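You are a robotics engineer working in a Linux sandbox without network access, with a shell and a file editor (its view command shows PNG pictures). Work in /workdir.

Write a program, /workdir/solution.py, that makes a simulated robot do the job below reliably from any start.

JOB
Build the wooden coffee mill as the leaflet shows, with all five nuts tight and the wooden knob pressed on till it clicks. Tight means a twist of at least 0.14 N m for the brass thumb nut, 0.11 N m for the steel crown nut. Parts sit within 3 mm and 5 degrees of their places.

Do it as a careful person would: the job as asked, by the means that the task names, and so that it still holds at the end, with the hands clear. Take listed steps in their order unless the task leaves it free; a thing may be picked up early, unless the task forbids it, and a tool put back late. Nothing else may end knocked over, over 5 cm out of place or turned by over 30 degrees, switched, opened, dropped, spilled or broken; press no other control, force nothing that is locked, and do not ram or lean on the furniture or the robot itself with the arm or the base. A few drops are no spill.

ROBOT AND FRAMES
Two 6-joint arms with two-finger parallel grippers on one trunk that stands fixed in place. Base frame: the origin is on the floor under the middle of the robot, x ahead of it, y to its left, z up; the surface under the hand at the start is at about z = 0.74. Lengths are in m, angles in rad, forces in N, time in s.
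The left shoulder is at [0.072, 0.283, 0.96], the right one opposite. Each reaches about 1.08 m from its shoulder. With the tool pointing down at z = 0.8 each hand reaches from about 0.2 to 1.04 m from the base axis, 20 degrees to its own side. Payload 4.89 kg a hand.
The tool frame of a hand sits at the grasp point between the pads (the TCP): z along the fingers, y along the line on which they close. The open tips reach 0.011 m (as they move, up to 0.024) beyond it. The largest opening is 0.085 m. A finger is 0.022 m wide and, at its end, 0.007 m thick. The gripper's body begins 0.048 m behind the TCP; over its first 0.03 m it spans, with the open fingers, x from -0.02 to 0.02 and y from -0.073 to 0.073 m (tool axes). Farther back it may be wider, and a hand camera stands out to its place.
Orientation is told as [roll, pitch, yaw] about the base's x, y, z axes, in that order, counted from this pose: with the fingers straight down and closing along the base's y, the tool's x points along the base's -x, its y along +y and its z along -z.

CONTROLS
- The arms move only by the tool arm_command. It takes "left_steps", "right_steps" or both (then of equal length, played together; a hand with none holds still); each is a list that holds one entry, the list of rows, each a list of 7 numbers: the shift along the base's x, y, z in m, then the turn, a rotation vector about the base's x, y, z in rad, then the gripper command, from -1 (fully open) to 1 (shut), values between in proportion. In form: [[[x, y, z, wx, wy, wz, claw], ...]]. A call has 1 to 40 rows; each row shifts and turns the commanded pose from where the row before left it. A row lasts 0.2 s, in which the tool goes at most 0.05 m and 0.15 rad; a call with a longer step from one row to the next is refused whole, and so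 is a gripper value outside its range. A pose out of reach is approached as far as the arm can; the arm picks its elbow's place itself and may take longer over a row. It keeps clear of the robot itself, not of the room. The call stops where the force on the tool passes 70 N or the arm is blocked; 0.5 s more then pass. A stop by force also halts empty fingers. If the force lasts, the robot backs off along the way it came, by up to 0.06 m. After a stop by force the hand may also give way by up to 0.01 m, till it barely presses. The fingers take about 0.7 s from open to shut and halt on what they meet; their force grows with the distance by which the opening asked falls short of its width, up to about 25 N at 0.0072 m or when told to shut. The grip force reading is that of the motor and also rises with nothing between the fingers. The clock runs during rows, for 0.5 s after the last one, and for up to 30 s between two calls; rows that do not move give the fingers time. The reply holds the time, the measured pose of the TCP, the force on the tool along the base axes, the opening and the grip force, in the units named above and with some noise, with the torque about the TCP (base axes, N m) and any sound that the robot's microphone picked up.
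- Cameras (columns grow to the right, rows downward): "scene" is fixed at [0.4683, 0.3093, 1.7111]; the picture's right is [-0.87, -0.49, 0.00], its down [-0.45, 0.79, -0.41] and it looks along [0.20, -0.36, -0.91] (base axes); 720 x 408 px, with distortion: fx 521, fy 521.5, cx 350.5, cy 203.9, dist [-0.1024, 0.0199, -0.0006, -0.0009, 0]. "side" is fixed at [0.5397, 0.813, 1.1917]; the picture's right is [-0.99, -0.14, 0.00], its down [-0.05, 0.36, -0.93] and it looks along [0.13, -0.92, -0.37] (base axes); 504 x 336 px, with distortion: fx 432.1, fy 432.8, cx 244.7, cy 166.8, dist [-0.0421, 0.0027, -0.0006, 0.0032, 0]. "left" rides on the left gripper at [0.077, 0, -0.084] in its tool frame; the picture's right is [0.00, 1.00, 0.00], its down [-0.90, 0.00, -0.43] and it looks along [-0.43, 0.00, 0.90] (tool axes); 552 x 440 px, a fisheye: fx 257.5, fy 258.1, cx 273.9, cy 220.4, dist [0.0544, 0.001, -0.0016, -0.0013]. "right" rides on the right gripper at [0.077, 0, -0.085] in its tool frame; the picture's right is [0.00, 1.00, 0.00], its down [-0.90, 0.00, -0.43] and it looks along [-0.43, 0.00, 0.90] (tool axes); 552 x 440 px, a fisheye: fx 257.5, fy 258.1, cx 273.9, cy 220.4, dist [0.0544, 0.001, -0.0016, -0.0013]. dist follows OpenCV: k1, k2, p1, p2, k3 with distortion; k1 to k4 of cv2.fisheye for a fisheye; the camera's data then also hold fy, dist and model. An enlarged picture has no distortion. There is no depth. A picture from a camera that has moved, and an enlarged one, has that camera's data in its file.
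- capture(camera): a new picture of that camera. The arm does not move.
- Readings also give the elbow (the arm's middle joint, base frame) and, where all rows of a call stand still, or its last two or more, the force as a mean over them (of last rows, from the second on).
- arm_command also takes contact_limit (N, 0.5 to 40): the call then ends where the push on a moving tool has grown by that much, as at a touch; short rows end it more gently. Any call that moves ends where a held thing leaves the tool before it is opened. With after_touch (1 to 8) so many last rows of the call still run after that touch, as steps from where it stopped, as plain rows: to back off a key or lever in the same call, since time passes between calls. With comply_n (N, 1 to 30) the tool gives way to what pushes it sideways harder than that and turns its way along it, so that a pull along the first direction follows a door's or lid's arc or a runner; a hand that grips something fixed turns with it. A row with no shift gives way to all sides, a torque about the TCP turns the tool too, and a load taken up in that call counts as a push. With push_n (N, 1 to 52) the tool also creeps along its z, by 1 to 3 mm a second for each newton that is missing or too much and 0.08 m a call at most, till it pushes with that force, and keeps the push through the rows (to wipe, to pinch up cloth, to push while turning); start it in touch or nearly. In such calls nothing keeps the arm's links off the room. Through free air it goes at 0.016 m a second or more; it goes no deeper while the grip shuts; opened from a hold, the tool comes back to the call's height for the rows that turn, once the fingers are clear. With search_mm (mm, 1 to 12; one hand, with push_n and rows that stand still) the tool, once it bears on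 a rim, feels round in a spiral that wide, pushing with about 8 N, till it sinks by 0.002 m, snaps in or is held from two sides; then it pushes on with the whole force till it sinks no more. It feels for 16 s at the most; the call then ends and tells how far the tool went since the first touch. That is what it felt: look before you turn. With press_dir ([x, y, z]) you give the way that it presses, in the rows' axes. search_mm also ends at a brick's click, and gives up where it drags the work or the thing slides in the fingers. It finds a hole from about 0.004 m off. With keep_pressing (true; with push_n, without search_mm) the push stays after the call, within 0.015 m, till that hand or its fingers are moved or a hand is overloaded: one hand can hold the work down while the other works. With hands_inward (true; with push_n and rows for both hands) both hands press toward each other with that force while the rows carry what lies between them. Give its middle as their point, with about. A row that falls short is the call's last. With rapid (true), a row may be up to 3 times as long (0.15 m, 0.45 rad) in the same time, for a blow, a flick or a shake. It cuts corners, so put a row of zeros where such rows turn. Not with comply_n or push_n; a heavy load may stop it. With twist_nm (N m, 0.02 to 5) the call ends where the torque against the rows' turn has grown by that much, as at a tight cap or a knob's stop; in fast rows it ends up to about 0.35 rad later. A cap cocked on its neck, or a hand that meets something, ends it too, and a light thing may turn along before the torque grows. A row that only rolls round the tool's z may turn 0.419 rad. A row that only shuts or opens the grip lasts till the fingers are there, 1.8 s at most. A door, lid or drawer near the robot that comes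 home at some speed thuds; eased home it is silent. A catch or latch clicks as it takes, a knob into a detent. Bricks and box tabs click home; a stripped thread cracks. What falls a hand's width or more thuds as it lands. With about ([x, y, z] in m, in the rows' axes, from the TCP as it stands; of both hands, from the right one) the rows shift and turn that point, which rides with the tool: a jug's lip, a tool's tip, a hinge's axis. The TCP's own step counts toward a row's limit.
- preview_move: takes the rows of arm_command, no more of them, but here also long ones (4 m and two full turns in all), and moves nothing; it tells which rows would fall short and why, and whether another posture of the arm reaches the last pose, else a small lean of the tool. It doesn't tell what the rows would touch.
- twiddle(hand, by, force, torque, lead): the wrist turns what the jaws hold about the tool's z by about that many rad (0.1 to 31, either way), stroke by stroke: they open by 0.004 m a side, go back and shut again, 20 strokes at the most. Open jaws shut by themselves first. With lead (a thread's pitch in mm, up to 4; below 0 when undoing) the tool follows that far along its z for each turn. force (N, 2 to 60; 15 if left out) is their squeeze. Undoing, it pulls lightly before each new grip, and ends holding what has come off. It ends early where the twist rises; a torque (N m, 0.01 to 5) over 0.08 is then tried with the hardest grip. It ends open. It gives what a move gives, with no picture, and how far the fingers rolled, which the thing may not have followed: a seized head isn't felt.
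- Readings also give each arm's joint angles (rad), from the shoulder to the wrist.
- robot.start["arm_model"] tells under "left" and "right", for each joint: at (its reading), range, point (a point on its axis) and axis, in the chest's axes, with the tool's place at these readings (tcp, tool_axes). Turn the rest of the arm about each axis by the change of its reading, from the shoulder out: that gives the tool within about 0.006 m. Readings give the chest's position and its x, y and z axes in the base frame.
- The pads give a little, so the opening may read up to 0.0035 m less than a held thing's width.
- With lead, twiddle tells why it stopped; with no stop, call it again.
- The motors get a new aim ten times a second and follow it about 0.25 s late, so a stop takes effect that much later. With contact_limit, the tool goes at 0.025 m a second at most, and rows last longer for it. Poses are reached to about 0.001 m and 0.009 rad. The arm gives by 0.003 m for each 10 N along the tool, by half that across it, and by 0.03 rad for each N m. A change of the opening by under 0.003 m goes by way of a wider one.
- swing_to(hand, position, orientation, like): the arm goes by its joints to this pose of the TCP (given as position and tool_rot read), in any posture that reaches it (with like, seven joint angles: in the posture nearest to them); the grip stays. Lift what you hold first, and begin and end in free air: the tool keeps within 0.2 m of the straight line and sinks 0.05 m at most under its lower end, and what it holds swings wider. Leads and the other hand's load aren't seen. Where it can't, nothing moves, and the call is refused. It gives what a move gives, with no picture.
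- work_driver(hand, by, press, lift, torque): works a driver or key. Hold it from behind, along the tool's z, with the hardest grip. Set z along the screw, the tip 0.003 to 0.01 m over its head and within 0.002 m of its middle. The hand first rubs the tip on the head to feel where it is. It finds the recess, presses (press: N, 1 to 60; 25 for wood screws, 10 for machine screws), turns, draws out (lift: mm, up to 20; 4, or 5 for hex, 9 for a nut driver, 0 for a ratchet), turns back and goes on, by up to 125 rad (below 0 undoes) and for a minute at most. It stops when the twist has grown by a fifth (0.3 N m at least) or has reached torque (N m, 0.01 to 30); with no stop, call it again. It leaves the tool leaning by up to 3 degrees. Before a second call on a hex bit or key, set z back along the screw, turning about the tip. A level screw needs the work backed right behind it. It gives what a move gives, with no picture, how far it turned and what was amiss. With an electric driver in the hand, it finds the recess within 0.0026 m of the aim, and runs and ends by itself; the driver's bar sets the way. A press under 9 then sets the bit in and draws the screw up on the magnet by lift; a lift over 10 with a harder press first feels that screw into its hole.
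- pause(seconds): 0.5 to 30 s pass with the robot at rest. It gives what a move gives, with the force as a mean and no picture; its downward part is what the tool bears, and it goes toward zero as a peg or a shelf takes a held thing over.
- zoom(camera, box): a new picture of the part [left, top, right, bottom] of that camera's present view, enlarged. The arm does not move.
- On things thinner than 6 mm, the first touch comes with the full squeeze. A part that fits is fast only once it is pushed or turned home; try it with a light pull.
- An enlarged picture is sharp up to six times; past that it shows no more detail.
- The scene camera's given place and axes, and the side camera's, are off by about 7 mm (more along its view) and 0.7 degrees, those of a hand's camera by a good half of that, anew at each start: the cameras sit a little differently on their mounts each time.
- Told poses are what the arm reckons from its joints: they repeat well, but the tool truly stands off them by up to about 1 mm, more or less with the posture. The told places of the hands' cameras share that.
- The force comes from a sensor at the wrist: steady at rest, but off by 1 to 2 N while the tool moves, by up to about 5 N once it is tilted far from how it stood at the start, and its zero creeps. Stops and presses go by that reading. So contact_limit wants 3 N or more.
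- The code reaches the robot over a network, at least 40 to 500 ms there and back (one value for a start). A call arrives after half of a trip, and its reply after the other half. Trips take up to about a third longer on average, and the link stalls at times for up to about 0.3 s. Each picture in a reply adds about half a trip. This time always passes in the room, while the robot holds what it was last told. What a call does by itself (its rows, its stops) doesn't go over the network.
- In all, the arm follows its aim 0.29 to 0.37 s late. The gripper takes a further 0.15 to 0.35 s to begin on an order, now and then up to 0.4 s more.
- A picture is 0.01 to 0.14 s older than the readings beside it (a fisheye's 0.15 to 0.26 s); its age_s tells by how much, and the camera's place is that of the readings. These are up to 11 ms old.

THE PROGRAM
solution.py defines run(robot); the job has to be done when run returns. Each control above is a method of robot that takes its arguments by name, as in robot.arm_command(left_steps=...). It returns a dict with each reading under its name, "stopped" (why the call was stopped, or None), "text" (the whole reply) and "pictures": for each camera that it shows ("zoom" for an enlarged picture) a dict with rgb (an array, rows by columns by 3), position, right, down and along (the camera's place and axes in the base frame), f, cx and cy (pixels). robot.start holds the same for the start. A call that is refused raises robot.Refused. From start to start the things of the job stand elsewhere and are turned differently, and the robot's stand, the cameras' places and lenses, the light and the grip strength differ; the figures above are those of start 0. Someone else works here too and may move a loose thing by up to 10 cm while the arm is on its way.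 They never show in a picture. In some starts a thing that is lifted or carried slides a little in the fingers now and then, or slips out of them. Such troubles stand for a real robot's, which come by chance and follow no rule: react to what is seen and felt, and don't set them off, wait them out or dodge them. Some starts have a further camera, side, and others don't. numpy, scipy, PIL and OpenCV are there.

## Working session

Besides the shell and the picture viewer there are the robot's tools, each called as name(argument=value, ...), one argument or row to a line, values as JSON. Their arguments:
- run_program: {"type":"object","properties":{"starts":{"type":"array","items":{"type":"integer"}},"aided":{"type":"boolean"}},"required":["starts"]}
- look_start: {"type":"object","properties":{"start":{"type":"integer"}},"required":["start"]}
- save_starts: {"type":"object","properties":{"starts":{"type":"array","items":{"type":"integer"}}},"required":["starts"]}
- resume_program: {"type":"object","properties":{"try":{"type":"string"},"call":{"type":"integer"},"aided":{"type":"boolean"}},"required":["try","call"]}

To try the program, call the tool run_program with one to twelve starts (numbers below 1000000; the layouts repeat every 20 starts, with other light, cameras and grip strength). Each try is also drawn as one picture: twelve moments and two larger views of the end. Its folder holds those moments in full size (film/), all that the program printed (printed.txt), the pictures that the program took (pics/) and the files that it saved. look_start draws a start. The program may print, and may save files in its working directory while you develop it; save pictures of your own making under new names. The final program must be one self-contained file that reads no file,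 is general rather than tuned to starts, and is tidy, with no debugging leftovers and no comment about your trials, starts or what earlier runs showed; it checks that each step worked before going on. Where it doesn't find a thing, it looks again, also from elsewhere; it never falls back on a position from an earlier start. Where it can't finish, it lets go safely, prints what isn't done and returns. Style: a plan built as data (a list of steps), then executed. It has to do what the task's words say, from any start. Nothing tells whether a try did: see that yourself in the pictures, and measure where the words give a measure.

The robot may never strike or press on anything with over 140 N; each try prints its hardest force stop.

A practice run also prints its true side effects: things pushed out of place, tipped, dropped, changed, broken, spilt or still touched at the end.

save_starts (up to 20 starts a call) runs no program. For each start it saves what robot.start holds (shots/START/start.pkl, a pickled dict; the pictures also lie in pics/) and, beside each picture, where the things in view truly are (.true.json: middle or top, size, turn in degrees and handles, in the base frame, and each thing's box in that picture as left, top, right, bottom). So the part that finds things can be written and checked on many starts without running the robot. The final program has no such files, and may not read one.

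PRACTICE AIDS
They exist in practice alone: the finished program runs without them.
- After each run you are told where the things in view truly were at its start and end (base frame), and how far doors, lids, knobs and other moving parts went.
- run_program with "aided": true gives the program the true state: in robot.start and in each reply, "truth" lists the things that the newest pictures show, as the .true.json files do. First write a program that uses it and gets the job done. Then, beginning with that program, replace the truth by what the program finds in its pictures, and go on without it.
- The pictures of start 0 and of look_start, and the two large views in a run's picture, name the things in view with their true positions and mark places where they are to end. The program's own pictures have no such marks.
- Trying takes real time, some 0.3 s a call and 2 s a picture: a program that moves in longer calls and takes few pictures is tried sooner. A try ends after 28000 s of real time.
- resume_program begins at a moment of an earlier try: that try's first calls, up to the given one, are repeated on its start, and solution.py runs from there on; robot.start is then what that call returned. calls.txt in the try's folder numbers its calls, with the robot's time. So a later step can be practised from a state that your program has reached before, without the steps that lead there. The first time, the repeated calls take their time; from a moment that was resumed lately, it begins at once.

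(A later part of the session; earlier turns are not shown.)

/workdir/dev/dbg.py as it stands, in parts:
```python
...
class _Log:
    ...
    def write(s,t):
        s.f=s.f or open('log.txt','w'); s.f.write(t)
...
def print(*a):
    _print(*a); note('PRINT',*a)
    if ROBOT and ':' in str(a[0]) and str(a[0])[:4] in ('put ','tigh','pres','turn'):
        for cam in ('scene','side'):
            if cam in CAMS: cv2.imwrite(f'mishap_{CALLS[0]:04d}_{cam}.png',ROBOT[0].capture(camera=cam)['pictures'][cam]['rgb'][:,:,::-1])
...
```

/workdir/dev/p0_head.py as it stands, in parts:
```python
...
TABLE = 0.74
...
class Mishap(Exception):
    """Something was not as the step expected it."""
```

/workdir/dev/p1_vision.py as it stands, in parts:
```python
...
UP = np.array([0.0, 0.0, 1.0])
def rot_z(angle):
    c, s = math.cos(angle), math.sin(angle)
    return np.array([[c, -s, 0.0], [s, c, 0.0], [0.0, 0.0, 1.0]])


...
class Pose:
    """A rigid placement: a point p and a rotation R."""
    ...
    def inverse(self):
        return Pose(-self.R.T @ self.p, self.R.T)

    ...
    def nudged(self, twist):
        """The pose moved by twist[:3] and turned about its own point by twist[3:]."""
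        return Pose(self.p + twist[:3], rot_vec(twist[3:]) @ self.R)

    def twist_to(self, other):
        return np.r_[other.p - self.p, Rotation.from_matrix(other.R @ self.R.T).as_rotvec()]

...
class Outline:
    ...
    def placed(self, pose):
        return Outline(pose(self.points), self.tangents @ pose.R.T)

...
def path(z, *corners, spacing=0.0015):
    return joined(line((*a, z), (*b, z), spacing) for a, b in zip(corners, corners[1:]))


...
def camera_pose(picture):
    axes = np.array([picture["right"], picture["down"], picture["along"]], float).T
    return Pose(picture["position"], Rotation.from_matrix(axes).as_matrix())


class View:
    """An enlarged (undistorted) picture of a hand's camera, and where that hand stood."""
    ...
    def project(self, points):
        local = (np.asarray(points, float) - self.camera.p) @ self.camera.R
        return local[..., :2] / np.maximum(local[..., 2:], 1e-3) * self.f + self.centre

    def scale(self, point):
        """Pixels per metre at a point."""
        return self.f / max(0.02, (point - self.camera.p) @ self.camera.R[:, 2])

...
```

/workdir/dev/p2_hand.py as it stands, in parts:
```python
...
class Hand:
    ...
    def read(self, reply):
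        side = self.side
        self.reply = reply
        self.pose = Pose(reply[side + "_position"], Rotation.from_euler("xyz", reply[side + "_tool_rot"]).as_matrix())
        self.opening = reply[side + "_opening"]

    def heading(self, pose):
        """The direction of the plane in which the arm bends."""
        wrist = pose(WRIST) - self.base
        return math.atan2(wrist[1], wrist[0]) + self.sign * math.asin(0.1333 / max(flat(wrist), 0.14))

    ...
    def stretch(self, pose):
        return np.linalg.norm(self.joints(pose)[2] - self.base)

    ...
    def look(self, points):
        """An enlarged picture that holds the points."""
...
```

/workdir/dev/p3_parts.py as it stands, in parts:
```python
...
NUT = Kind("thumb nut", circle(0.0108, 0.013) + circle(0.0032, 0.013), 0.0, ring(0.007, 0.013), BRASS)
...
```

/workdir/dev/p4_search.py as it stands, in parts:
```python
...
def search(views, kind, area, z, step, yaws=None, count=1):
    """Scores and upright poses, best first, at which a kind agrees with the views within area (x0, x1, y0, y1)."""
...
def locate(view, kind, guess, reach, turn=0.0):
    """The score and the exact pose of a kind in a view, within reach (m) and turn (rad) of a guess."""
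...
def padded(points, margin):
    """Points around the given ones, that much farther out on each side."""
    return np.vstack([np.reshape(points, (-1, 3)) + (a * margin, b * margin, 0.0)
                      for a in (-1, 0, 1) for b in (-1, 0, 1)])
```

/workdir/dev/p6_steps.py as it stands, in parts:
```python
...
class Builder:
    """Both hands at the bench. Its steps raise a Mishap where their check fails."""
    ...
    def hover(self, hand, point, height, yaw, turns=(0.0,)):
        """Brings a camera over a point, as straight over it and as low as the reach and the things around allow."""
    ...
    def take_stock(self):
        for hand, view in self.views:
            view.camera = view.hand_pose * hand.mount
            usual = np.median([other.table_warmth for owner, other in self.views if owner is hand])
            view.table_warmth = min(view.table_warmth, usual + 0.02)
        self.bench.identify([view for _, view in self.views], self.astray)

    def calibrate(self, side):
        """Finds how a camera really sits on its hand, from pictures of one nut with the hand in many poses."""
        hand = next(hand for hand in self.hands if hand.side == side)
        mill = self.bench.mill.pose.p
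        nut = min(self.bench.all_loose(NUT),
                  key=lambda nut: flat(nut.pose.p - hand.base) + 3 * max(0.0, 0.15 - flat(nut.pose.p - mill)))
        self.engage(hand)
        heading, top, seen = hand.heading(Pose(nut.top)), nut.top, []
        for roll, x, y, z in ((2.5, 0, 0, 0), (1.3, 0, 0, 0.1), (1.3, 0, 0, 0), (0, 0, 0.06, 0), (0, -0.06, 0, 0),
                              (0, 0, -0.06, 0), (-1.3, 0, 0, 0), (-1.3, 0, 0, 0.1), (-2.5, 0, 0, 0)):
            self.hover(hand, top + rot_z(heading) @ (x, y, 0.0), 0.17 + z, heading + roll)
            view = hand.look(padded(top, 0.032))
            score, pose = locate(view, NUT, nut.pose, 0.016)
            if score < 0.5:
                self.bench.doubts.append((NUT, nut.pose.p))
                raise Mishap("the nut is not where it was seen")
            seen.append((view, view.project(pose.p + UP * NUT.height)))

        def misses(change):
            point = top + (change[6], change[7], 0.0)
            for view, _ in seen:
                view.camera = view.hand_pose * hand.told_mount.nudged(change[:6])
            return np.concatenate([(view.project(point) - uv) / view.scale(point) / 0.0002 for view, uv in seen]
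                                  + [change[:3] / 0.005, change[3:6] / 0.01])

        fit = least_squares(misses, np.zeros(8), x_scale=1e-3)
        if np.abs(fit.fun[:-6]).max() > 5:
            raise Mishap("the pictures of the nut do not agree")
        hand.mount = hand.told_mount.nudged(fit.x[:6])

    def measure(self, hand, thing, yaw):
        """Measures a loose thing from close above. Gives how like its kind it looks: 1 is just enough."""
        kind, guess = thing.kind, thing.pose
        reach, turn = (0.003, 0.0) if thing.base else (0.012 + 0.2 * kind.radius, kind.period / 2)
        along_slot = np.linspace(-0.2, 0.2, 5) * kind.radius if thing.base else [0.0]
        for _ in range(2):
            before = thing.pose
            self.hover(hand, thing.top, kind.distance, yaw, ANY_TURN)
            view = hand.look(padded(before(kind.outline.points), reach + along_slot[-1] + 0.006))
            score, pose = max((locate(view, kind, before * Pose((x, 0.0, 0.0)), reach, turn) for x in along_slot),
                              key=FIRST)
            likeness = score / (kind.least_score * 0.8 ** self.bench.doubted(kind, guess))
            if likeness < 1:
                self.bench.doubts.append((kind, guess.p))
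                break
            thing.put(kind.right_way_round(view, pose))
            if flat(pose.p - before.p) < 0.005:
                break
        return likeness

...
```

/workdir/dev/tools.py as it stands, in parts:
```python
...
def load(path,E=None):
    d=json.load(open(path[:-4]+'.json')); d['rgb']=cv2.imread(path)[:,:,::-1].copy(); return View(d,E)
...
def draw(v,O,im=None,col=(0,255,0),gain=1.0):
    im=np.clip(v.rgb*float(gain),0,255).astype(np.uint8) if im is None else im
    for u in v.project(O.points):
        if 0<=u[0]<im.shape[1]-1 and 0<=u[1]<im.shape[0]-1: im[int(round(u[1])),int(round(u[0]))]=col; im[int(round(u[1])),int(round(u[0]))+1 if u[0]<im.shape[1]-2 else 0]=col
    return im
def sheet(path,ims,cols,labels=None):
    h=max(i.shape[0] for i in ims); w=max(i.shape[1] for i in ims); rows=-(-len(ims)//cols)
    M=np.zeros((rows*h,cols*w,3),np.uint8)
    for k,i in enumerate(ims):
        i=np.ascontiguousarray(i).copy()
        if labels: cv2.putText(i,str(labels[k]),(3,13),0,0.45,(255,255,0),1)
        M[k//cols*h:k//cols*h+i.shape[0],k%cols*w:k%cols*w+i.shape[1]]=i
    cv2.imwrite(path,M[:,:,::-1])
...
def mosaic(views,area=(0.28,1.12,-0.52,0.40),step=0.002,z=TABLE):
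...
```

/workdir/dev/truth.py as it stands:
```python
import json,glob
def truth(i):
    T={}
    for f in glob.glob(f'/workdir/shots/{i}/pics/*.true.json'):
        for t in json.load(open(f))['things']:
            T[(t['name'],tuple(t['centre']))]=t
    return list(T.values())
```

View /workdir/runs/049_start49/film.png

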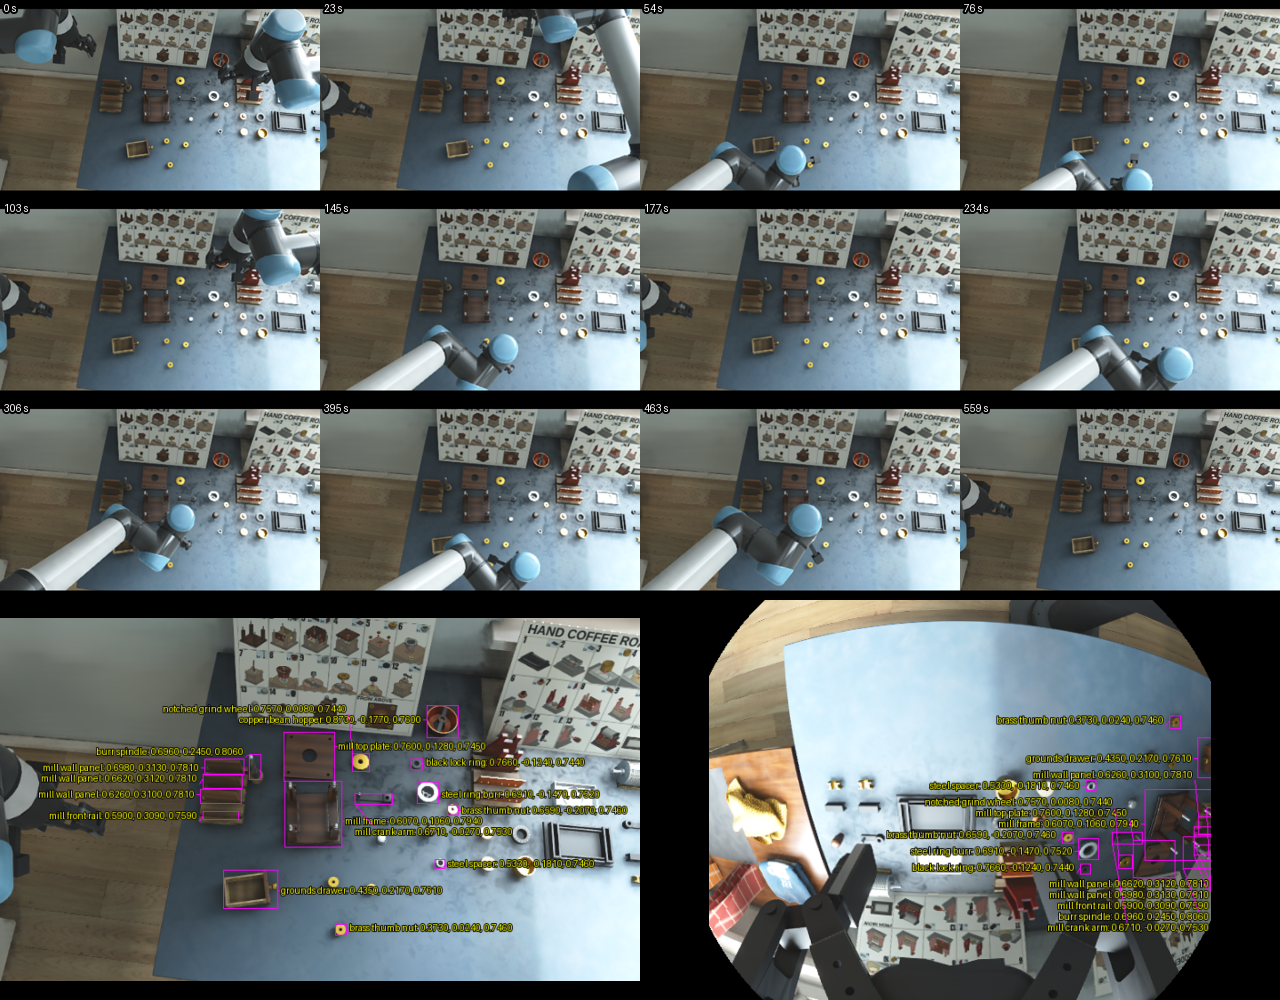

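```bash
cd /workdir; cat > /tmp/r49.py <<'E'
exec(open('/workdir/dev/tools.py').read())
import time
RUN='049_start49'
class Rob:
    start=pickle.load(open('/workdir/shots/49/start.pkl','rb'))
B=Builder(Rob); H=dict(left=B.hands[0],right=B.hands[1])
def pv(n,side,run=RUN):
    d=json.load(open(f'/workdir/runs/{run}/pics/{n:03d}_zoom.json')); d['rgb']=cv2.imread(f'/workdir/runs/{run}/pics/{n:03d}_zoom.png')[:,:,::-1].copy()
    h=H[side]; return View(d,camera_pose(d)*h.told_mount.inverse(),h.mount)
N=sorted(int(os.path.basename(p)[:3]) for p in glob.glob(f'/workdir/runs/{RUN}/pics/*_zoom.png'))
def surveyed(ns): B.views=[(H[s],pv(n,s)) for n,s in zip(ns,['left']*3+['right']*6)]
E
cat > /tmp/c1.py <<'E'
exec(open('/tmp/r49.py').read())
hand=H['left']; ims=[]; labs=[]
for k in range(5):
    ns=N[18*k+9:18*k+18]; guess=Pose((0.373,0.024,TABLE)); top=guess.p+UP*NUT.height; seen=[]
    for n in ns:
        v=pv(n,'left'); s,p=locate(v,NUT,guess,0.016); seen.append((v,v.project(p.p+UP*NUT.height)))
        if k==0: print(n,round(s,2),p.p,v.hand_pose.p,round(v.hand_pose.yaw,2),'head',round(hand.heading(v.hand_pose),2),'stretch',round(hand.stretch(v.hand_pose),3)); im=draw(v,NUT.fine.placed(p)); ims.append(cv2.resize(im,None,fx=300/max(im.shape),fy=300/max(im.shape))); labs.append(n)
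    def misses(change):
        point = top + (change[6], change[7], 0.0)
        for view, _ in seen: view.camera = view.hand_pose * hand.told_mount.nudged(change[:6])
        return np.concatenate([(view.project(point) - uv) / view.scale(point) / 0.0002 for view, uv in seen] + [change[:3] / 0.005, change[3:6] / 0.01])
    fit=least_squares(misses,np.zeros(8),x_scale=1e-3); print(k,(fit.x*1000).round(1),(fit.fun[:-6]*0.2).round(2))
sheet('/workdir/my/m.png',ims,5,labs)
E
python3 /tmp/c1.py; grep -h "mount" runs/0[2-3]*/log.txt | head -30
```

```text
30 0.62 [0.3716 0.0203 0.74  ] [0.3535 0.0956 0.8374] 1.87 head -0.53 stretch 0.34
32 0.86 [0.3682 0.0256 0.74  ] [0.4354 0.0692 0.9377] 0.66 head -0.49 stretch 0.454
35 0.63 [0.3689 0.0256 0.74  ] [0.4355 0.0688 0.8373] 0.66 head -0.49 stretch 0.415
37 0.7 [0.3713 0.0266 0.74  ] [0.4718 0.0254 0.8371] -0.64 head -0.53 stretch 0.472
40 0.56 [0.3774 0.0269 0.74  ] [0.3878 0.0127 0.8377] -0.64 head -0.64 stretch 0.424
42 0.63 [0.3758 0.0319 0.74  ] [ 0.4004 -0.0713  0.8371] -0.63 head -0.74 stretch 0.498
45 0.63 [0.3773 0.0257 0.74  ] [ 0.3475 -0.0472  0.8372] -1.93 head -0.77 stretch 0.449
47 0.82 [0.3786 0.0262 0.74  ] [ 0.3476 -0.0475  0.9376] -1.93 head -0.77 stretch 0.485
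50 0.59 [0.3757 0.0213 0.74  ] [0.2998 0.0237 0.8372] -3.13 head -0.74 stretch 0.365
0 [  1.5  -2.1 -10.   -7.1  -6.8  -0.6   0.6   0.4] [ 0.37  0.76 -0.08  0.13 -0.22  0.26 -0.43  0.4  -0.7  -0.7   0.22 -0.23  0.38 -0.18  0.1   0.02  0.35 -0.49]
1 [  2.   -2.9 -11.   -2.6  -5.1 -10.6   0.8   0.7] [ 0.31  0.27 -0.38  0.35  0.39 -0.37 -0.72  0.23  0.08 -0.21 -0.55  0.16  0.56 -0.64  0.66 -0.31 -0.36  0.52]
2 [  2.6  -3.6 -11.1  -1.2  -3.3   1.5   0.9   0.5] [ 0.62  0.6   0.05 -0.24  0.16 -0.14  0.02  0.65 -0.26 -0.18  0.18  0.45 -0.72 -0.34 -0.1   0.28  0.04 -1.07]
3 [  1.9  -3.3 -11.1  -1.2  -4.8 -14.5   0.5   0.7] [ 0.56  1.2  -0.07 -0.09  0.16  0.03 -0.99  0.01  0.14 -0.18 -0.79 -0.05  0.88 -0.29  0.49  0.14 -0.38 -0.77]
4 [  2.1  -2.4 -10.4  -7.2  -4.3  -4.8   0.5   0.7] [ 0.62  0.88  0.38  0.18  0.2  -0.14 -0.9   0.5  -0.15 -0.28 -0.58  0.17  0.69 -0.22 -0.07 -0.12 -0.2  -0.98]
   mount [-2.8303 -0.4225  1.0276  0.4042  7.7275  1.6335]
   mount [ 2.9312 -2.999  -5.8414  9.5066 -4.0153  2.7662]
   mount [ 0.7072 -1.5756 -8.7361 -1.1697  2.9925  5.8573]
   mount [-0.6931 -1.2252  5.5436 -8.5451 -4.7194 -5.1186]
   mount [-6.4493 -0.9225 -2.0028 -0.1747  0.0931 -0.0934]
   mount [-3.703   1.6223 -4.4576 10.4513  1.7054 -6.4924]
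#249 s12 t=544.9 (8.7s) arm_command right {'twist_nm': 0.06} p=[0.6267, 0.0037, 0.8621] r=[0.002, -0.002, 0.065] F=[0.4, -0.9, 0.8] T=[0.01, 0.05, 0.04] w=0.0212 g=10.0 STOP stopped in row 11 (right hand): the torque grew by the amount asked; the commanded pose is now the measured one 
   mount [ 3.5859  0.9741 -7.8964  4.8907 -5.3586 -1.0268]
   mount [ 2.8999 -1.6331 -6.3113  1.3301  3.3835 10.2466]
#247 s12 t=643.9 (8.7s) arm_command right {'twist_nm': 0.06} p=[0.6163, -0.1295, 0.862] r=[0.0, -0.002, 0.089] F=[-0.5, 0.4, 0.1] T=[-0.06, -0.07, -0.01] w=0.0215 g=6.6 STOP stopped in row 10 (right hand): the torque grew by the amount asked; the commanded pose is now the measured one 
#305 s14 t=812.7 (6.8s) arm_command right {'twist_nm': 0.06} p=[0.5236, -0.0373, 0.8621] r=[-0.005, -0.003, 0.129] F=[-0.1, -0.2, 0.4] T=[0.04, -0.01, 0.04] w=0.0208 g=4.2 STOP stopped in row 11 (right hand): the torque grew by the amount asked; the commanded pose is now the measured one 
#359 s16 t=967.4 (7.8s) arm_command right {'twist_nm': 0.06} p=[0.6158, -0.0371, 0.862] r=[-0.002, -0.004, -0.686] F=[0.1, 0.4, 0.2] T=[-0.04, -0.01, -0.02] w=0.022 g=8.3 STOP stopped in row 11 (right hand): the torque grew by the amount asked; the commanded pose is now the measured one 
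#419 s18 t=1137.2 (8.8s) arm_command right {'twist_nm': 0.06} p=[0.5223, -0.1311, 0.863] r=[-0.005, 0.0, -0.729] F=[-0.1, -0.2, -0.1] T=[-0.1, 0.12, 0.05] w=0.0215 g=6.4 STOP stopped in row 12 (right hand): the torque grew by the amount asked; the commanded pose is now the measured one 
#609 s27 t=1583.8 (16.2s) arm_command right {'twist_nm': 0.06} p=[0.5671, -0.0838, 0.9414] r=[-0.002, -0.004, -0.205] F=[0.6, 0.2, 0.5] T=[0.1, 0.07, -0.01] w=0.024 g=12.0 STOP stopped in row 10 (right hand): the torque grew by the amount asked; the commanded pose is now the measured one 
   mount [ -1.188    0.4837  -6.1875 -10.2247  10.2389  -2.4136]
   mount [-1.4563 -2.9208 -1.4026 -3.8957  2.3297  5.1259]
   mount [ 3.6954  0.7657 -6.2148  4.3986 -3.8113 -5.5448]
   mount [ 3.2034 -0.7731 -5.5227 -2.256   4.3436  2.9876]
   mount [-0.9861 -1.6523  4.8141 -4.1898  2.3402 -5.2606]
   mount [ 0.3634 -0.3214  0.9753 -1.6976 -0.3515  5.3197]
#250 s12 t=623.1 (7.7s) arm_command right {'twist_nm': 0.06} p=[0.6716, 0.0554, 0.8621] r=[0.002, 0.0, -0.087] F=[0.7, -0.2, 0.0] T=[0.07, 0.11, -0.11] w=0.0209 g=10.3 STOP stopped in row 11 (right hand): the torque grew by the amount asked; the commanded pose is now the measured one 
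#308 s14 t=784.0 (7.4s) arm_command right {'twist_nm': 0.06} p=[0.7659, -0.0348, 0.8619] r=[0.002, -0.007, 0.119] F=[-0.1, -0.8, 0.3] T=[-0.04, 0.02, -0.03] w=0.0213 g=9.5 STOP stopped in row 9 (right hand): the torque grew by the amount asked; the commanded pose is now the measured one 
#366 s16 t=948.6 (10.3s) arm_command right {'twist_nm': 0.06} p=[0.6739, -0.0365, 0.8622] r=[0.0, 0.004, -0.846] F=[0.2, 0.9, 0.6] T=[-0.17, 0.09, 0.06] w=0.0209 g=12.2 STOP stopped in row 13 (right hand): the torque grew by the amount asked; the commanded pose is now the measured one 
#421 s18 t=1105.0 (7.5s) arm_command right {'twist_nm': 0.06} p=[0.7651, 0.0575, 0.8621] r=[0.0, 0.0, -0.007] F=[0.0, -0.1, 0.7] T=[-0.02, -0.02, -0.19] w=0.0209 g=10.2 STOP stopped in row 11 (right hand): the torque grew by the amount asked; the commanded pose is now the measured one 
   mount [-6.8188  3.1991  5.0949  9.2778  7.6993 -2.4375]
   mount [-0.9121  1.3772  0.3794  7.1332  2.0083  2.5028]
   mount [-0.1358 -0.8208  2.5757  2.5052  1.1327 -5.262 ]
   mount [ 1.4732  2.3202 -2.1378  0.6459  3.387  -4.77  ]
#310 s12 t=705.1 (3.6s) arm_command left {'twist_nm': 0.06} p=[0.7554, 0.0085, 0.862] r=[0.005, 0.0, 1.541] F=[-0.3, 0.2, -0.2] T=[-0.01, -0.02, 0.03] w=0.0202 g=3.3 STOP stopped in row 4 (left hand): the torque grew by the amount asked; the commanded pose is now the measured one 
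#340 s12 t=796.5 (9.3s) arm_command left {'twist_nm': 0.06} p=[0.7557, 0.0084, 0.862] r=[-0.002, 0.002, -2.592] F=[-0.5, 0.7, 0.3] T=[-0.11, -0.09, 0.07] w=0.0209 g=5.0 STOP stopped in row 15 (left hand): the torque grew by the amount asked; the commanded pose is now the measured one 
```

View /workdir/my/m.png

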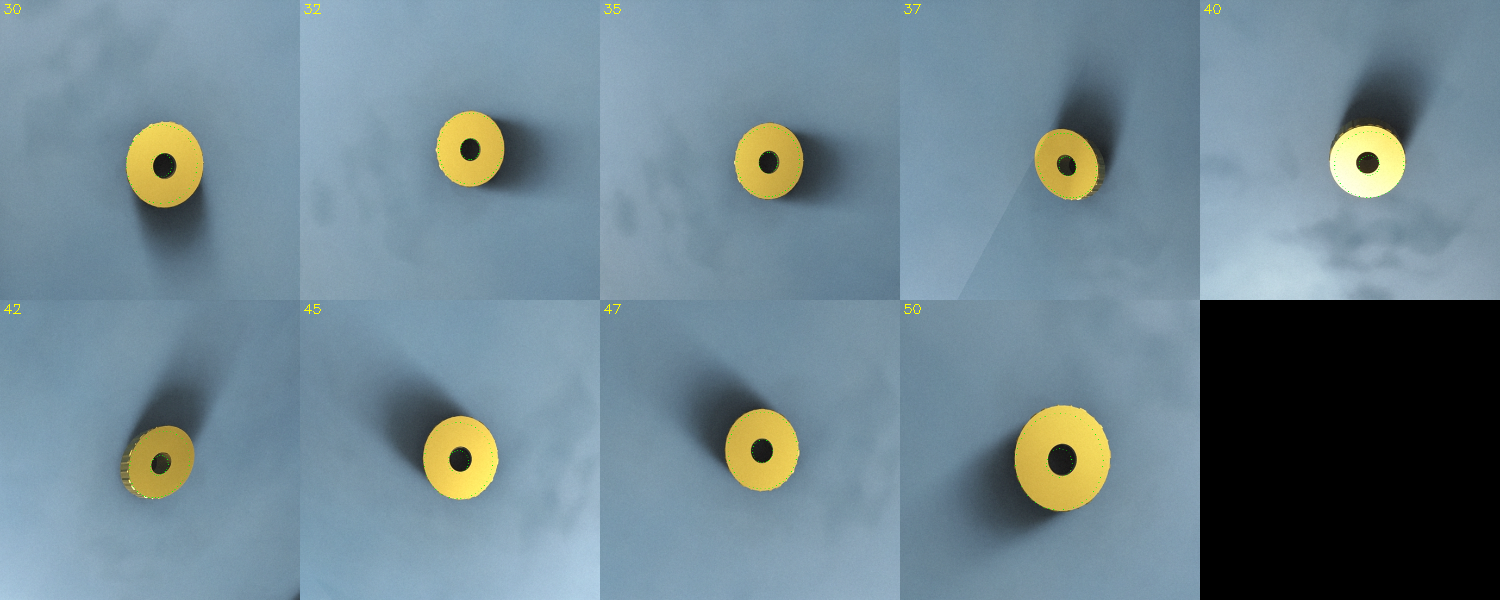

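```bash
cd /workdir; cat > /tmp/c2.py <<'E'
exec(open('/tmp/r49.py').read())
def cal(views,told,guess,label):
    top=guess.p+UP*NUT.height
    for v in views: v.camera=v.hand_pose*told
    for r in range(3):
        found=[locate(v,NUT,guess,0.016) for v in views]; seen=[v.project(p.p+UP*NUT.height) for v,(s,p) in zip(views,found)]
        def misses(change):
            point = top + (change[6], change[7], 0.0)
            for view in views: view.camera = view.hand_pose * told.nudged(change[:6])
            return np.concatenate([(view.project(point) - uv) / view.scale(point) / 0.0002 for view, uv in zip(views,seen)] + [change[:3] / 0.005, change[3:6] / 0.01])
        fit=least_squares(misses,np.zeros(8),x_scale=1e-3); misses(fit.x)
        print(label,r,(fit.x*1000).round(1),'max',np.abs(fit.fun[:-6]*0.2).max().round(2),'min score',round(min(s for s,p in found),2),flush=True)
if sys.argv[1]=='49':
  for k in (0,2,3,4):
    cal([pv(n,'left') for n in N[18*k+9:18*k+18]],H['left'].told_mount,Pose((0.373,0.024,TABLE)),k)
else:
  for d in sorted(glob.glob('/workdir/runs/0[23]*'))[::-1]:
    ps=sorted(glob.glob(d+'/v*.pkl'))[:27]
    if len(ps)<27: continue
    vs=[lv(p) for p in ps]
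    for tag in ('s1','s2'):
        own=[v for v in vs if v.d['tag']==tag]
        if len(own)!=9: continue
        c=np.mean([own[i].camera.p for i in (1,2,6,7)],0); told=Pose(own[0].d['mp'],own[0].d['mR'])
        cal(own,told,Pose((c[0],c[1],TABLE)),os.path.basename(d)+tag)
E
timeout 100 python3 /tmp/c2.py old > /tmp/o2 & python3 /tmp/c2.py 49; wait; cat /tmp/o2
```

```text
0 0 [  1.5  -2.1 -10.   -7.1  -6.8  -0.6   0.6   0.4] max 0.76 min score 0.56
0 1 [  2.6  -3.3 -10.4  -2.3  -2.6   0.9   0.5   0.5] max 0.19 min score 0.85
0 2 [  2.6  -3.4 -10.4  -2.3  -2.6   1.    0.5   0.5] max 0.2 min score 0.85
2 0 [  2.6  -3.6 -11.1  -1.2  -3.3   1.5   0.9   0.5] max 1.07 min score 0.58
2 1 [  2.   -3.6 -10.1  -1.   -5.4   1.9   0.6   0.5] max 0.18 min score 0.88
2 2 [  2.   -3.6 -10.1  -0.9  -5.4   2.    0.6   0.5] max 0.18 min score 0.88
3 0 [  1.9  -3.3 -11.1  -1.2  -4.8 -14.5   0.5   0.7] max 1.2 min score 0.51
3 1 [  2.3  -3.5 -10.5  -1.3  -3.9   1.6   0.5   0.5] max 0.25 min score 0.82
3 2 [  2.3  -3.5 -10.5  -1.2  -3.9   1.6   0.5   0.5] max 0.26 min score 0.83
4 0 [  2.1  -2.4 -10.4  -7.2  -4.3  -4.8   0.5   0.7] max 0.98 min score 0.55
4 1 [ 2.6 -3.4 -9.8 -2.5 -2.2  3.8  0.5  0.5] max 0.23 min score 0.85
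4 2 [ 2.6 -3.4 -9.8 -2.4 -2.1  3.7  0.5  0.5] max 0.22 min score 0.85
039_start58s1 0 [ 4.   1.2 -0.5 -7.6  3.3 -3.3 -3.3  2.2] max 0.21 min score 0.88
039_start58s1 1 [ 3.9  1.2 -0.5 -7.7  3.1 -3.2 -3.3  2.2] max 0.21 min score 0.87
039_start58s1 2 [ 3.9  1.2 -0.5 -7.6  3.1 -3.2 -3.3  2.2] max 0.21 min score 0.87
039_start58s2 0 [-4.   1.   3.2 -0.3 -1.8  0.3 -3.4  0.1] max 0.24 min score 0.79
039_start58s2 1 [-4.   1.   3.1 -0.3 -2.1  0.1 -3.4  0.1] max 0.25 min score 0.79
039_start58s2 2 [-4.   1.   3.1 -0.3 -2.1  0.1 -3.4  0.1] max 0.25 min score 0.79
038_start52s1 0 [ 5.8 -2.8 -0.3  1.6 -1.2 -5.5 -0.2 -0.5] max 0.27 min score 0.86
038_start52s1 1 [ 5.8 -2.8 -0.3  1.6 -1.1 -5.4 -0.2 -0.5] max 0.27 min score 0.86
038_start52s1 2 [ 5.8 -2.8 -0.3  1.6 -1.1 -5.4 -0.2 -0.5] max 0.27 min score 0.86
038_start52s2 0 [  0.4  -2.2  -8.6   2.2   1.  -15.9  -2.4   0.5] max 0.5 min score 0.6
038_start52s2 1 [ 1.  -2.3 -8.5  2.2  4.4 -8.4 -2.6  0.6] max 0.25 min score 0.89
038_start52s2 2 [ 1.  -2.3 -8.5  2.2  4.4 -8.4 -2.6  0.6] max 0.25 min score 0.89
037_start21s1 0 [ 4.9 -1.5 -2.3  4.7  3.3  5.8  2.1  0.1] max 0.21 min score 0.91
037_start21s1 1 [ 4.8 -1.5 -2.3  4.6  3.2  6.1  2.   0.2] max 0.26 min score 0.9
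037_start21s1 2 [ 4.8 -1.5 -2.3  4.6  3.2  6.1  2.1  0.2] max 0.26 min score 0.9
037_start21s2 0 [ 3.1  0.7 -4.7 -3.3  6.1  1.9  1.3  0.3] max 0.31 min score 0.84
037_start21s2 1 [ 3.3  0.7 -4.6 -3.3  6.3 -0.4  1.2  0.4] max 0.24 min score 0.86
037_start21s2 2 [ 3.3  0.7 -4.6 -3.3  6.4 -0.3  1.2  0.4] max 0.24 min score 0.86
036_start36s1 0 [-0.1 -0.8  2.6  2.5  1.1 -5.3  0.5  3.8] max 0.17 min score 0.89
036_start36s1 1 [-0.1 -0.9  2.5  2.7  1.1 -5.2  0.5  3.8] max 0.17 min score 0.91
036_start36s1 2 [-0.1 -0.9  2.5  2.7  1.1 -5.2  0.5  3.8] max 0.17 min score 0.91
036_start36s2 0 [ 1.5  2.3 -2.1  0.7  3.4 -4.8 -0.1  2.8] max 0.28 min score 0.91
036_start36s2 1 [ 1.5  2.3 -2.   0.9  3.3 -4.4 -0.1  2.8] max 0.24 min score 0.9
036_start36s2 2 [ 1.5  2.3 -2.   0.9  3.3 -4.4 -0.1  2.8] max 0.24 min score 0.9
033_start24s1 0 [-6.8  3.2  5.1  9.3  7.7 -2.4 -2.4  3.5] max 0.31 min score 0.88
033_start24s1 1 [-6.8  3.2  5.   9.2  7.6 -2.4 -2.4  3.5] max 0.29 min score 0.9
033_start24s1 2 [-6.8  3.2  5.   9.2  7.6 -2.4 -2.4  3.5] max 0.29 min score 0.9
033_start24s2 0 [-0.9  1.4  0.4  7.1  2.   2.5 -2.6  4.8] max 0.15 min score 0.68
033_start24s2 1 [-0.9  1.4  0.4  7.2  2.1  2.5 -2.6  4.8] max 0.15 min score 0.68
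033_start24s2 2 [-0.9  1.4  0.4  7.2  2.1  2.5 -2.6  4.8] max 0.15 min score 0.68
032_start20s1 0 [-1.  -1.7  4.8 -4.2  2.3 -5.2 -0.7 -0.6] max 0.27 min score 0.87
032_start20s1 1 [-1.  -1.7  4.8 -4.   2.1 -5.5 -0.7 -0.6] max 0.27 min score 0.89
032_start20s1 2 [-1.  -1.7  4.8 -4.   2.1 -5.5 -0.7 -0.6] max 0.26 min score 0.89
032_start20s2 0 [ 0.4 -0.3  1.  -1.7 -0.4  5.3  0.1 -0.2] max 0.31 min score 0.88
032_start20s2 1 [ 0.4 -0.3  1.  -1.7 -0.2  5.2  0.1 -0.2] max 0.33 min score 0.89
032_start20s2 2 [ 0.4 -0.3  1.  -1.7 -0.2  5.2  0.1 -0.2] max 0.33 min score 0.89
026_start23s1 0 [ 4.   1.3 -5.6  0.4 -3.1 -2.8  0.4 -2.3] max 0.87 min score 0.76
026_start23s1 1 [ 4.6  1.3 -6.6  1.6  0.2 -5.3  0.3 -2.1] max 0.18 min score 0.89
026_start23s1 2 [ 4.5  1.3 -6.6  1.5  0.  -5.5  0.3 -2.1] max 0.19 min score 0.86
026_start23s2 0 [ 3.1 -1.4 -5.2  0.8  3.4 10.4  2.3 -0.9] max 0.41 min score 0.8
026_start23s2 1 [ 3.7 -1.  -5.7 -1.9  5.4  5.7  2.3 -1. ] max 0.27 min score 0.91
026_start23s2 2 [ 3.6 -1.  -5.7 -1.9  5.3  5.8  2.3 -1. ] max 0.26 min score 0.91
025_start32s1 0 [-1.8  0.2 -7.5 -8.8  6.5 -1.5 -1.4 -3.8] max 0.36 min score 0.75
025_start32s1 1 [-1.2  0.3 -7.6 -9.4  9.9 -3.5 -1.6 -3.8] max 0.15 min score 0.87
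025_start32s1 2 [-1.2  0.3 -7.6 -9.3  9.9 -3.4 -1.6 -3.8] max 0.15 min score 0.86
025_start32s2 0 [-1.5 -2.9 -1.7 -3.9  2.1  5.  -2.7 -4.8] max 0.39 min score 0.89
025_start32s2 1 [-1.5 -2.9 -1.7 -4.   2.   5.  -2.7 -4.8] max 0.4 min score 0.88
025_start32s2 2 [-1.5 -2.9 -1.7 -4.   2.   5.  -2.7 -4.8] max 0.4 min score 0.88
024_start23s1 0 [ 4.8  0.3 -5.4  6.2  1.9 -2.   1.9 -1.7] max 0.78 min score 0.8
024_start23s1 1 [ 4.3  1.2 -6.7  2.2 -1.2 -4.8  1.6 -1.7] max 0.26 min score 0.92
024_start23s1 2 [ 4.2  1.2 -6.7  2.2 -1.5 -5.   1.6 -1.7] max 0.25 min score 0.89
024_start23s2 0 [ 2.9 -1.1 -6.1 -1.4  0.5  8.2  2.4 -0.9] max 0.47 min score 0.79
024_start23s2 1 [ 3.4 -1.3 -6.   0.1  4.   3.8  2.3 -0.6] max 0.24 min score 0.91
024_start23s2 2 [ 3.4 -1.3 -6.   0.2  4.1  3.8  2.3 -0.6] max 0.25 min score 0.91
023_start22s1 0 [-6.3 -1.  -1.6  0.3  0.7  0.7 -4.2  4.4] max 0.21 min score 0.63
023_start22s1 1 [-6.3 -1.  -1.6  0.3  0.7  0.7 -4.2  4.4] max 0.22 min score 0.63
023_start22s1 2 [-6.3 -1.  -1.6  0.3  0.7  0.7 -4.2  4.4] max 0.22 min score 0.63
023_start22s2 0 [-3.7  1.6 -5.5  8.8  1.6 -0.1 -3.9  3.4] max 0.35 min score 0.6
023_start22s2 1 [-3.7  1.5 -4.7  9.4  1.4 -1.2 -3.7  3.5] max 0.24 min score 0.69
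023_start22s2 2 [-3.7  1.5 -4.7  9.4  1.4 -1.2 -3.7  3.5] max 0.24 min score 0.69
022_start35s1 0 [ 1.  -1.9 -6.2 -0.1  3.1  9.5 -1.3 -6. ] max 0.81 min score 0.72
022_start35s1 1 [ 0.9 -1.9 -7.8 -0.6  3.1  5.2 -1.3 -6. ] max 0.33 min score 0.88
022_start35s1 2 [ 0.9 -1.9 -7.7 -0.9  3.   5.  -1.3 -6. ] max 0.34 min score 0.87
022_start35s2 0 [-0.7 -1.2  5.5 -8.5 -4.7 -5.3  3.3 -3.9] max 0.24 min score 0.88
022_start35s2 1 [-0.7 -1.3  5.4 -8.4 -4.8 -5.2  3.3 -3.9] max 0.24 min score 0.88
022_start35s2 2 [-0.7 -1.3  5.4 -8.4 -4.8 -5.2  3.3 -3.9] max 0.24 min score 0.88
021_start29s1 0 [-2.8 -0.4  1.1  0.2  7.9  1.7  5.8 -0.3] max 0.37 min score 0.91
021_start29s1 1 [-2.8 -0.4  1.1  0.2  7.8  1.8  5.8 -0.3] max 0.37 min score 0.92
021_start29s1 2 [-2.8 -0.4  1.1  0.3  7.8  1.8  5.8 -0.3] max 0.37 min score 0.92
021_start29s2 0 [ 3.8 -2.  -6.6  4.   0.2 -2.8  5.6 -0.4] max 0.63 min score 0.81
021_start29s2 1 [ 2.9 -2.5 -6.7  5.7 -4.5 -1.6  5.4 -0.5] max 0.3 min score 0.9
021_start29s2 2 [ 2.9 -2.5 -6.7  5.7 -4.5 -1.6  5.4 -0.5] max 0.3 min score 0.9
```

```bash
cd /workdir; python3 - <<'E'
import glob,re,numpy as np
for d in sorted(glob.glob('runs/0*/log.txt')):
    on=None; m={}
    for l in open(d):
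        if '=====' in l: on=l.split()[1]
        if on in('1','2') and 'locate thumb' in l:
            r=re.search(r'score ([\d.]+).*moved \[(.*?)\]',l); m.setdefault(on,[]).append((float(r[1]),np.abs(np.array(r[2].split(),float)).max()))
    if m: print(d[5:16],{k:(min(a for a,b in v),float(max(b for a,b in v))) for k,v in m.items()})
E
cat > /tmp/c3.py <<'E'
src=open('/tmp/c2.py').read(); exec(src[:src.index("if sys.argv")])
told=H['left'].told_mount
for dz in map(float,sys.argv[1:]):
    t=told.nudged(np.array([0,0,dz/1000,0,0,0]))
    cal([pv(n,'left') for n in N[18*3+9:18*3+18]],t,Pose((0.373,0.024,TABLE)),dz)
E
python3 /tmp/c3.py 4 8 12 > /tmp/o2 & python3 /tmp/c3.py -22 -26 -30; wait; cat /tmp/o2
```

```text
021_start29 {'1': (0.91, 9.1), '2': (0.83, 9.4)}
022_start35 {'1': (0.71, 8.1), '2': (0.88, 5.9)}
023_start22 {'1': (0.63, 10.6), '2': (0.6, 9.9)}
024_start23 {'1': (0.78, 7.1), '2': (0.82, 5.0)}
025_start32 {'1': (0.71, 9.1), '2': (0.89, 8.2)}
026_start23 {'1': (0.79, 6.9), '2': (0.82, 4.7)}
032_start20 {'1': (0.88, 3.4), '2': (0.89, 1.1)}
033_start24 {'1': (0.88, 13.6), '2': (0.68, 7.8)}
036_start36 {'1': (0.9, 4.7), '2': (0.9, 5.9)}
037_start21 {'1': (0.91, 6.1), '2': (0.85, 4.3)}
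038_start52 {'1': (0.86, 6.9), '2': (0.6, 5.3)}
039_start58 {'1': (0.88, 7.2), '2': (0.79, 7.6)}
-22.0 0 [ 2.2 -3.5 11.9 -1.2 -4.2  2.4  0.5  0.5] max 0.24 min score 0.77
-22.0 1 [ 2.3 -3.5 11.4 -1.1 -3.9  1.6  0.5  0.5] max 0.26 min score 0.83
-22.0 2 [ 2.3 -3.5 11.4 -1.2 -3.9  1.6  0.5  0.5] max 0.26 min score 0.83
-26.0 0 [ 2.  -3.7 18.1 -0.4 -4.6 -1.5  0.4  0.9] max 0.65 min score 0.66
-26.0 1 [ 2.3 -3.6 15.3 -0.9 -3.7  1.7  0.5  0.5] max 0.27 min score 0.82
-26.0 2 [ 2.3 -3.5 15.4 -1.2 -3.9  1.6  0.5  0.5] max 0.26 min score 0.83
-30.0 0 [  0.5  -2.6  22.9  -5.5 -11.9  -2.2   0.4   0.9] max 1.01 min score 0.56
-30.0 1 [ 2.3 -3.6 19.3 -0.8 -3.7  1.8  0.5  0.5] max 0.26 min score 0.82
-30.0 2 [ 2.3 -3.5 19.4 -1.2 -3.9  1.6  0.5  0.5] max 0.27 min score 0.83
4.0 0 [  0.4  -4.1 -12.6   0.8 -13.4   1.    0.9   0.3] max 1.08 min score 0.46
4.0 1 [  2.3  -3.6 -14.5  -0.9  -3.8   1.7   0.5   0.5] max 0.27 min score 0.83
4.0 2 [  2.3  -3.5 -14.5  -1.2  -3.9   1.6   0.5   0.5] max 0.26 min score 0.83
8.0 0 [  0.9  -5.4 -16.2   9.   -9.4  -6.3   0.7   0. ] max 1.18 min score 0.42
8.0 1 [  2.3  -3.6 -18.6  -0.9  -3.8   1.7   0.5   0.5] max 0.27 min score 0.82
8.0 2 [  2.3  -3.5 -18.5  -1.2  -3.9   1.6   0.5   0.5] max 0.26 min score 0.83
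12.0 0 [  0.7  -4.8 -20.1   4.4 -10.2   1.7   0.4  -0.5] max 1.85 min score 0.39
12.0 1 [  2.3  -3.6 -22.5  -0.8  -3.7   1.7   0.5   0.5] max 0.27 min score 0.81
12.0 2 [  2.3  -3.5 -22.5  -1.2  -3.9   1.6   0.5   0.5] max 0.26 min score 0.83
```

```bash
cd /workdir; python3 - <<'E'
s=open('dev/p6_steps.py').read()
a=s.index('        heading, top, seen = hand.heading(Pose(nut.top))'); b=s.index('    def measure(self, hand, thing, yaw):')
s=s[:a]+'''        heading, top, views = hand.heading(Pose(nut.top)), nut.top, []

        def spotted(view, least_score):
            score, pose = locate(view, NUT, nut.pose, 0.024)
            if score < least_score:
                self.bench.doubts.append((NUT, nut.pose.p))
                raise Mishap("the nut is not where it was seen")
            return view.project(pose.p + UP * NUT.height)

        def misses(change, pixels):
            point = top + (change[6], change[7], 0.0)
            for view in views:
                view.camera = view.hand_pose * hand.told_mount.nudged(change[:6])
            return np.concatenate([(view.project(point) - uv) / view.scale(point) / 0.0002
                                   for view, uv in zip(views, pixels)] + [change[:3] / 0.005, change[3:6] / 0.01])

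        for roll, x, y, z in ((2.5, 0, 0, 0), (1.3, 0, 0, 0.1), (1.3, 0, 0, 0), (0, 0, 0.06, 0), (0, -0.06, 0, 0),
                              (0, 0, -0.06, 0), (-1.3, 0, 0, 0), (-1.3, 0, 0, 0.1), (-2.5, 0, 0, 0)):
            self.hover(hand, top + rot_z(heading) @ (x, y, 0.0), 0.17 + z, heading + roll)
            views.append(hand.look(padded(top, 0.037)))
        for least_score in (0.33, 0.42, 0.5):
            pixels = [spotted(view, least_score) for view in views]
            fit = least_squares(misses, np.zeros(8), x_scale=1e-3, args=(pixels,))
        if np.abs(fit.fun[:-6]).max() > 4 + self.surveys:
            raise Mishap("the pictures of the nut do not agree")
        hand.mount = hand.told_mount.nudged(fit.x[:6])

'''+s[b:]
s=s.replace('''        """Finds how a camera really sits on its hand, from pictures of one nut with the hand in many poses."""
''','''        """Finds how a camera really sits on its hand, from pictures of one nut with the hand in many poses.

        The nut's outline only fits once the camera is nearly right, so each fit is followed by measuring it anew.
        """
''')
open('dev/p6_steps.py','w').write(s)
E
cat > /tmp/c4.py <<'E'
exec(open('/tmp/r49.py').read())
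def calib(side,ns):
    hand=H[side]; it=iter(ns); hand.look=lambda *a: pv(next(it),side); B.hover=lambda *a: None; B.engage=lambda *a: None
    t0=time.time(); B.calibrate(side); print(side,hand.told_mount.twist_to(hand.mount)*1000,time.time()-t0); del hand.look, B.hover, B.engage
for k in map(int,sys.argv[1:]):
    H['left'].mount=H['left'].told_mount; B.surveys=1
    surveyed(N[18*k:18*k+9]); B.take_stock(); calib('left',N[18*k+9:18*k+18]); B.take_stock()
    print(k,[(t.kind.name,t.pose.p[:2].round(3).tolist()) for t in B.bench.things if not t.base])
cv2.imwrite('/workdir/my/m.png',mosaic([v for _,v in B.views],step=0.001)[:,:,::-1])
E
python3 /tmp/c4.py 2 3 > /tmp/o2 & python3 /tmp/c4.py 1 0; wait; cat /tmp/o2; ls -l --time-style=full-iso runs/ | awk '{print $7,$9}' | head -40
```

```text
left [  2.3251  -3.4763 -10.5785  -1.7226  -3.6954   3.1886] 0.8629376888275146
1 [('frame', [0.608, 0.106]), ('rack', [0.644, 0.31]), ('top plate', [0.762, 0.129]), ('drawer', [0.436, 0.217]), ('hopper', [0.876, -0.179]), ('ring burr', [0.692, -0.149]), ('crank', [0.674, -0.06]), ('grind wheel', [0.759, 0.006]), ('thumb nut', [0.661, -0.209]), ('thumb nut', [0.464, -0.036]), ('thumb nut', [0.375, 0.023]), ('thumb nut', [0.472, 0.046]), ('spacer', [0.535, -0.182]), ('lock ring', [0.768, -0.126]), ('crown nut', [0.577, -0.051]), ('knob', [0.603, -0.158])]
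left [  2.562   -3.3473 -10.4311  -2.3077  -2.6326   0.9817] 0.7433021068572998
0 [('frame', [0.608, 0.105]), ('rack', [0.644, 0.312]), ('top plate', [0.76, 0.127]), ('drawer', [0.424, 0.155]), ('hopper', [0.874, -0.179]), ('ring burr', [0.692, -0.149]), ('crank', [0.673, -0.06]), ('grind wheel', [0.758, 0.006]), ('thumb nut', [0.464, -0.037]), ('thumb nut', [0.66, -0.209]), ('thumb nut', [0.374, 0.023]), ('thumb nut', [0.472, 0.046]), ('spacer', [0.534, -0.182]), ('lock ring', [0.767, -0.126]), ('crown nut', [0.577, -0.051]), ('knob', [0.603, -0.158])]
left [  2.0447  -3.6159 -10.1428  -0.8806  -5.3573   1.9425] 0.8725268840789795
2 [('frame', [0.608, 0.105]), ('rack', [0.644, 0.312]), ('top plate', [0.762, 0.127]), ('drawer', [0.436, 0.217]), ('hopper', [0.874, -0.179]), ('ring burr', [0.691, -0.15]), ('crank', [0.672, -0.06]), ('grind wheel', [0.758, 0.006]), ('thumb nut', [0.374, 0.023]), ('thumb nut', [0.471, 0.046]), ('thumb nut', [0.463, -0.037]), ('thumb nut', [0.66, -0.209]), ('spacer', [0.534, -0.183]), ('lock ring', [0.766, -0.126]), ('crown nut', [0.576, -0.051]), ('knob', [0.859, -0.403])]
left [  2.2953  -3.5301 -10.5293  -1.1946  -3.8937   1.5919] 0.7460987567901611
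3 [('frame', [0.608, 0.106]), ('rack', [0.644, 0.312]), ('top plate', [0.762, 0.129]), ('drawer', [0.436, 0.217]), ('hopper', [0.876, -0.178]), ('ring burr', [0.692, -0.15]), ('crank', [0.674, -0.06]), ('grind wheel', [0.759, 0.006]), ('thumb nut', [0.661, -0.209]), ('thumb nut', [0.464, -0.037]), ('thumb nut', [0.375, 0.023]), ('thumb nut', [0.472, 0.046]), ('spacer', [0.535, -0.182]), ('lock ring', [0.767, -0.126]), ('crown nut', [0.577, -0.052]), ('knob', [0.603, -0.158])]
 
18:03:31.085329558 002_start0
18:05:04.277333489 003_start0
18:06:22.721336797 004_start0
18:10:49.641348056 005_start0
18:16:37.105362711 006_start0
18:20:31.661372604 007_start0
18:30:58.293399035 008_start0
18:30:59.029399066 008_start10
18:30:54.853398889 008_start8
18:34:16.645407401 009_start1
18:32:47.965403660 009_start11
18:34:18.461407477 009_start12
18:32:55.173403964 009_start13
18:32:47.021403621 009_start14
18:32:52.905403869 009_start2
18:34:14.153407296 009_start3
18:33:31.609405501 009_start4
18:34:12.177407212 009_start5
18:33:27.497405328 009_start6
18:33:31.321405489 009_start7
18:33:33.761405592 009_start9
18:36:14.701412380 010_start15
18:35:42.749411032 010_start16
18:35:43.057411045 010_start17
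18:35:37.329410804 010_start18
18:35:42.565411025 010_start19
18:54:33.177458712 011_start0
19:02:44.733479445 012_start0
19:16:20.665513860 013_start0
19:25:55.293538097 014_start0
19:30:17.473549155 015_start0
19:38:31.009569971 016_start0
19:49:59.273599001 017_start0
20:03:56.381634309 018_start0
20:17:00.173667368 019_start0
20:23:31.509683874 020_start0
21:09:22.153799892 021_start29
21:13:33.613810498 022_start35
21:30:31.217853419 023_start22
```

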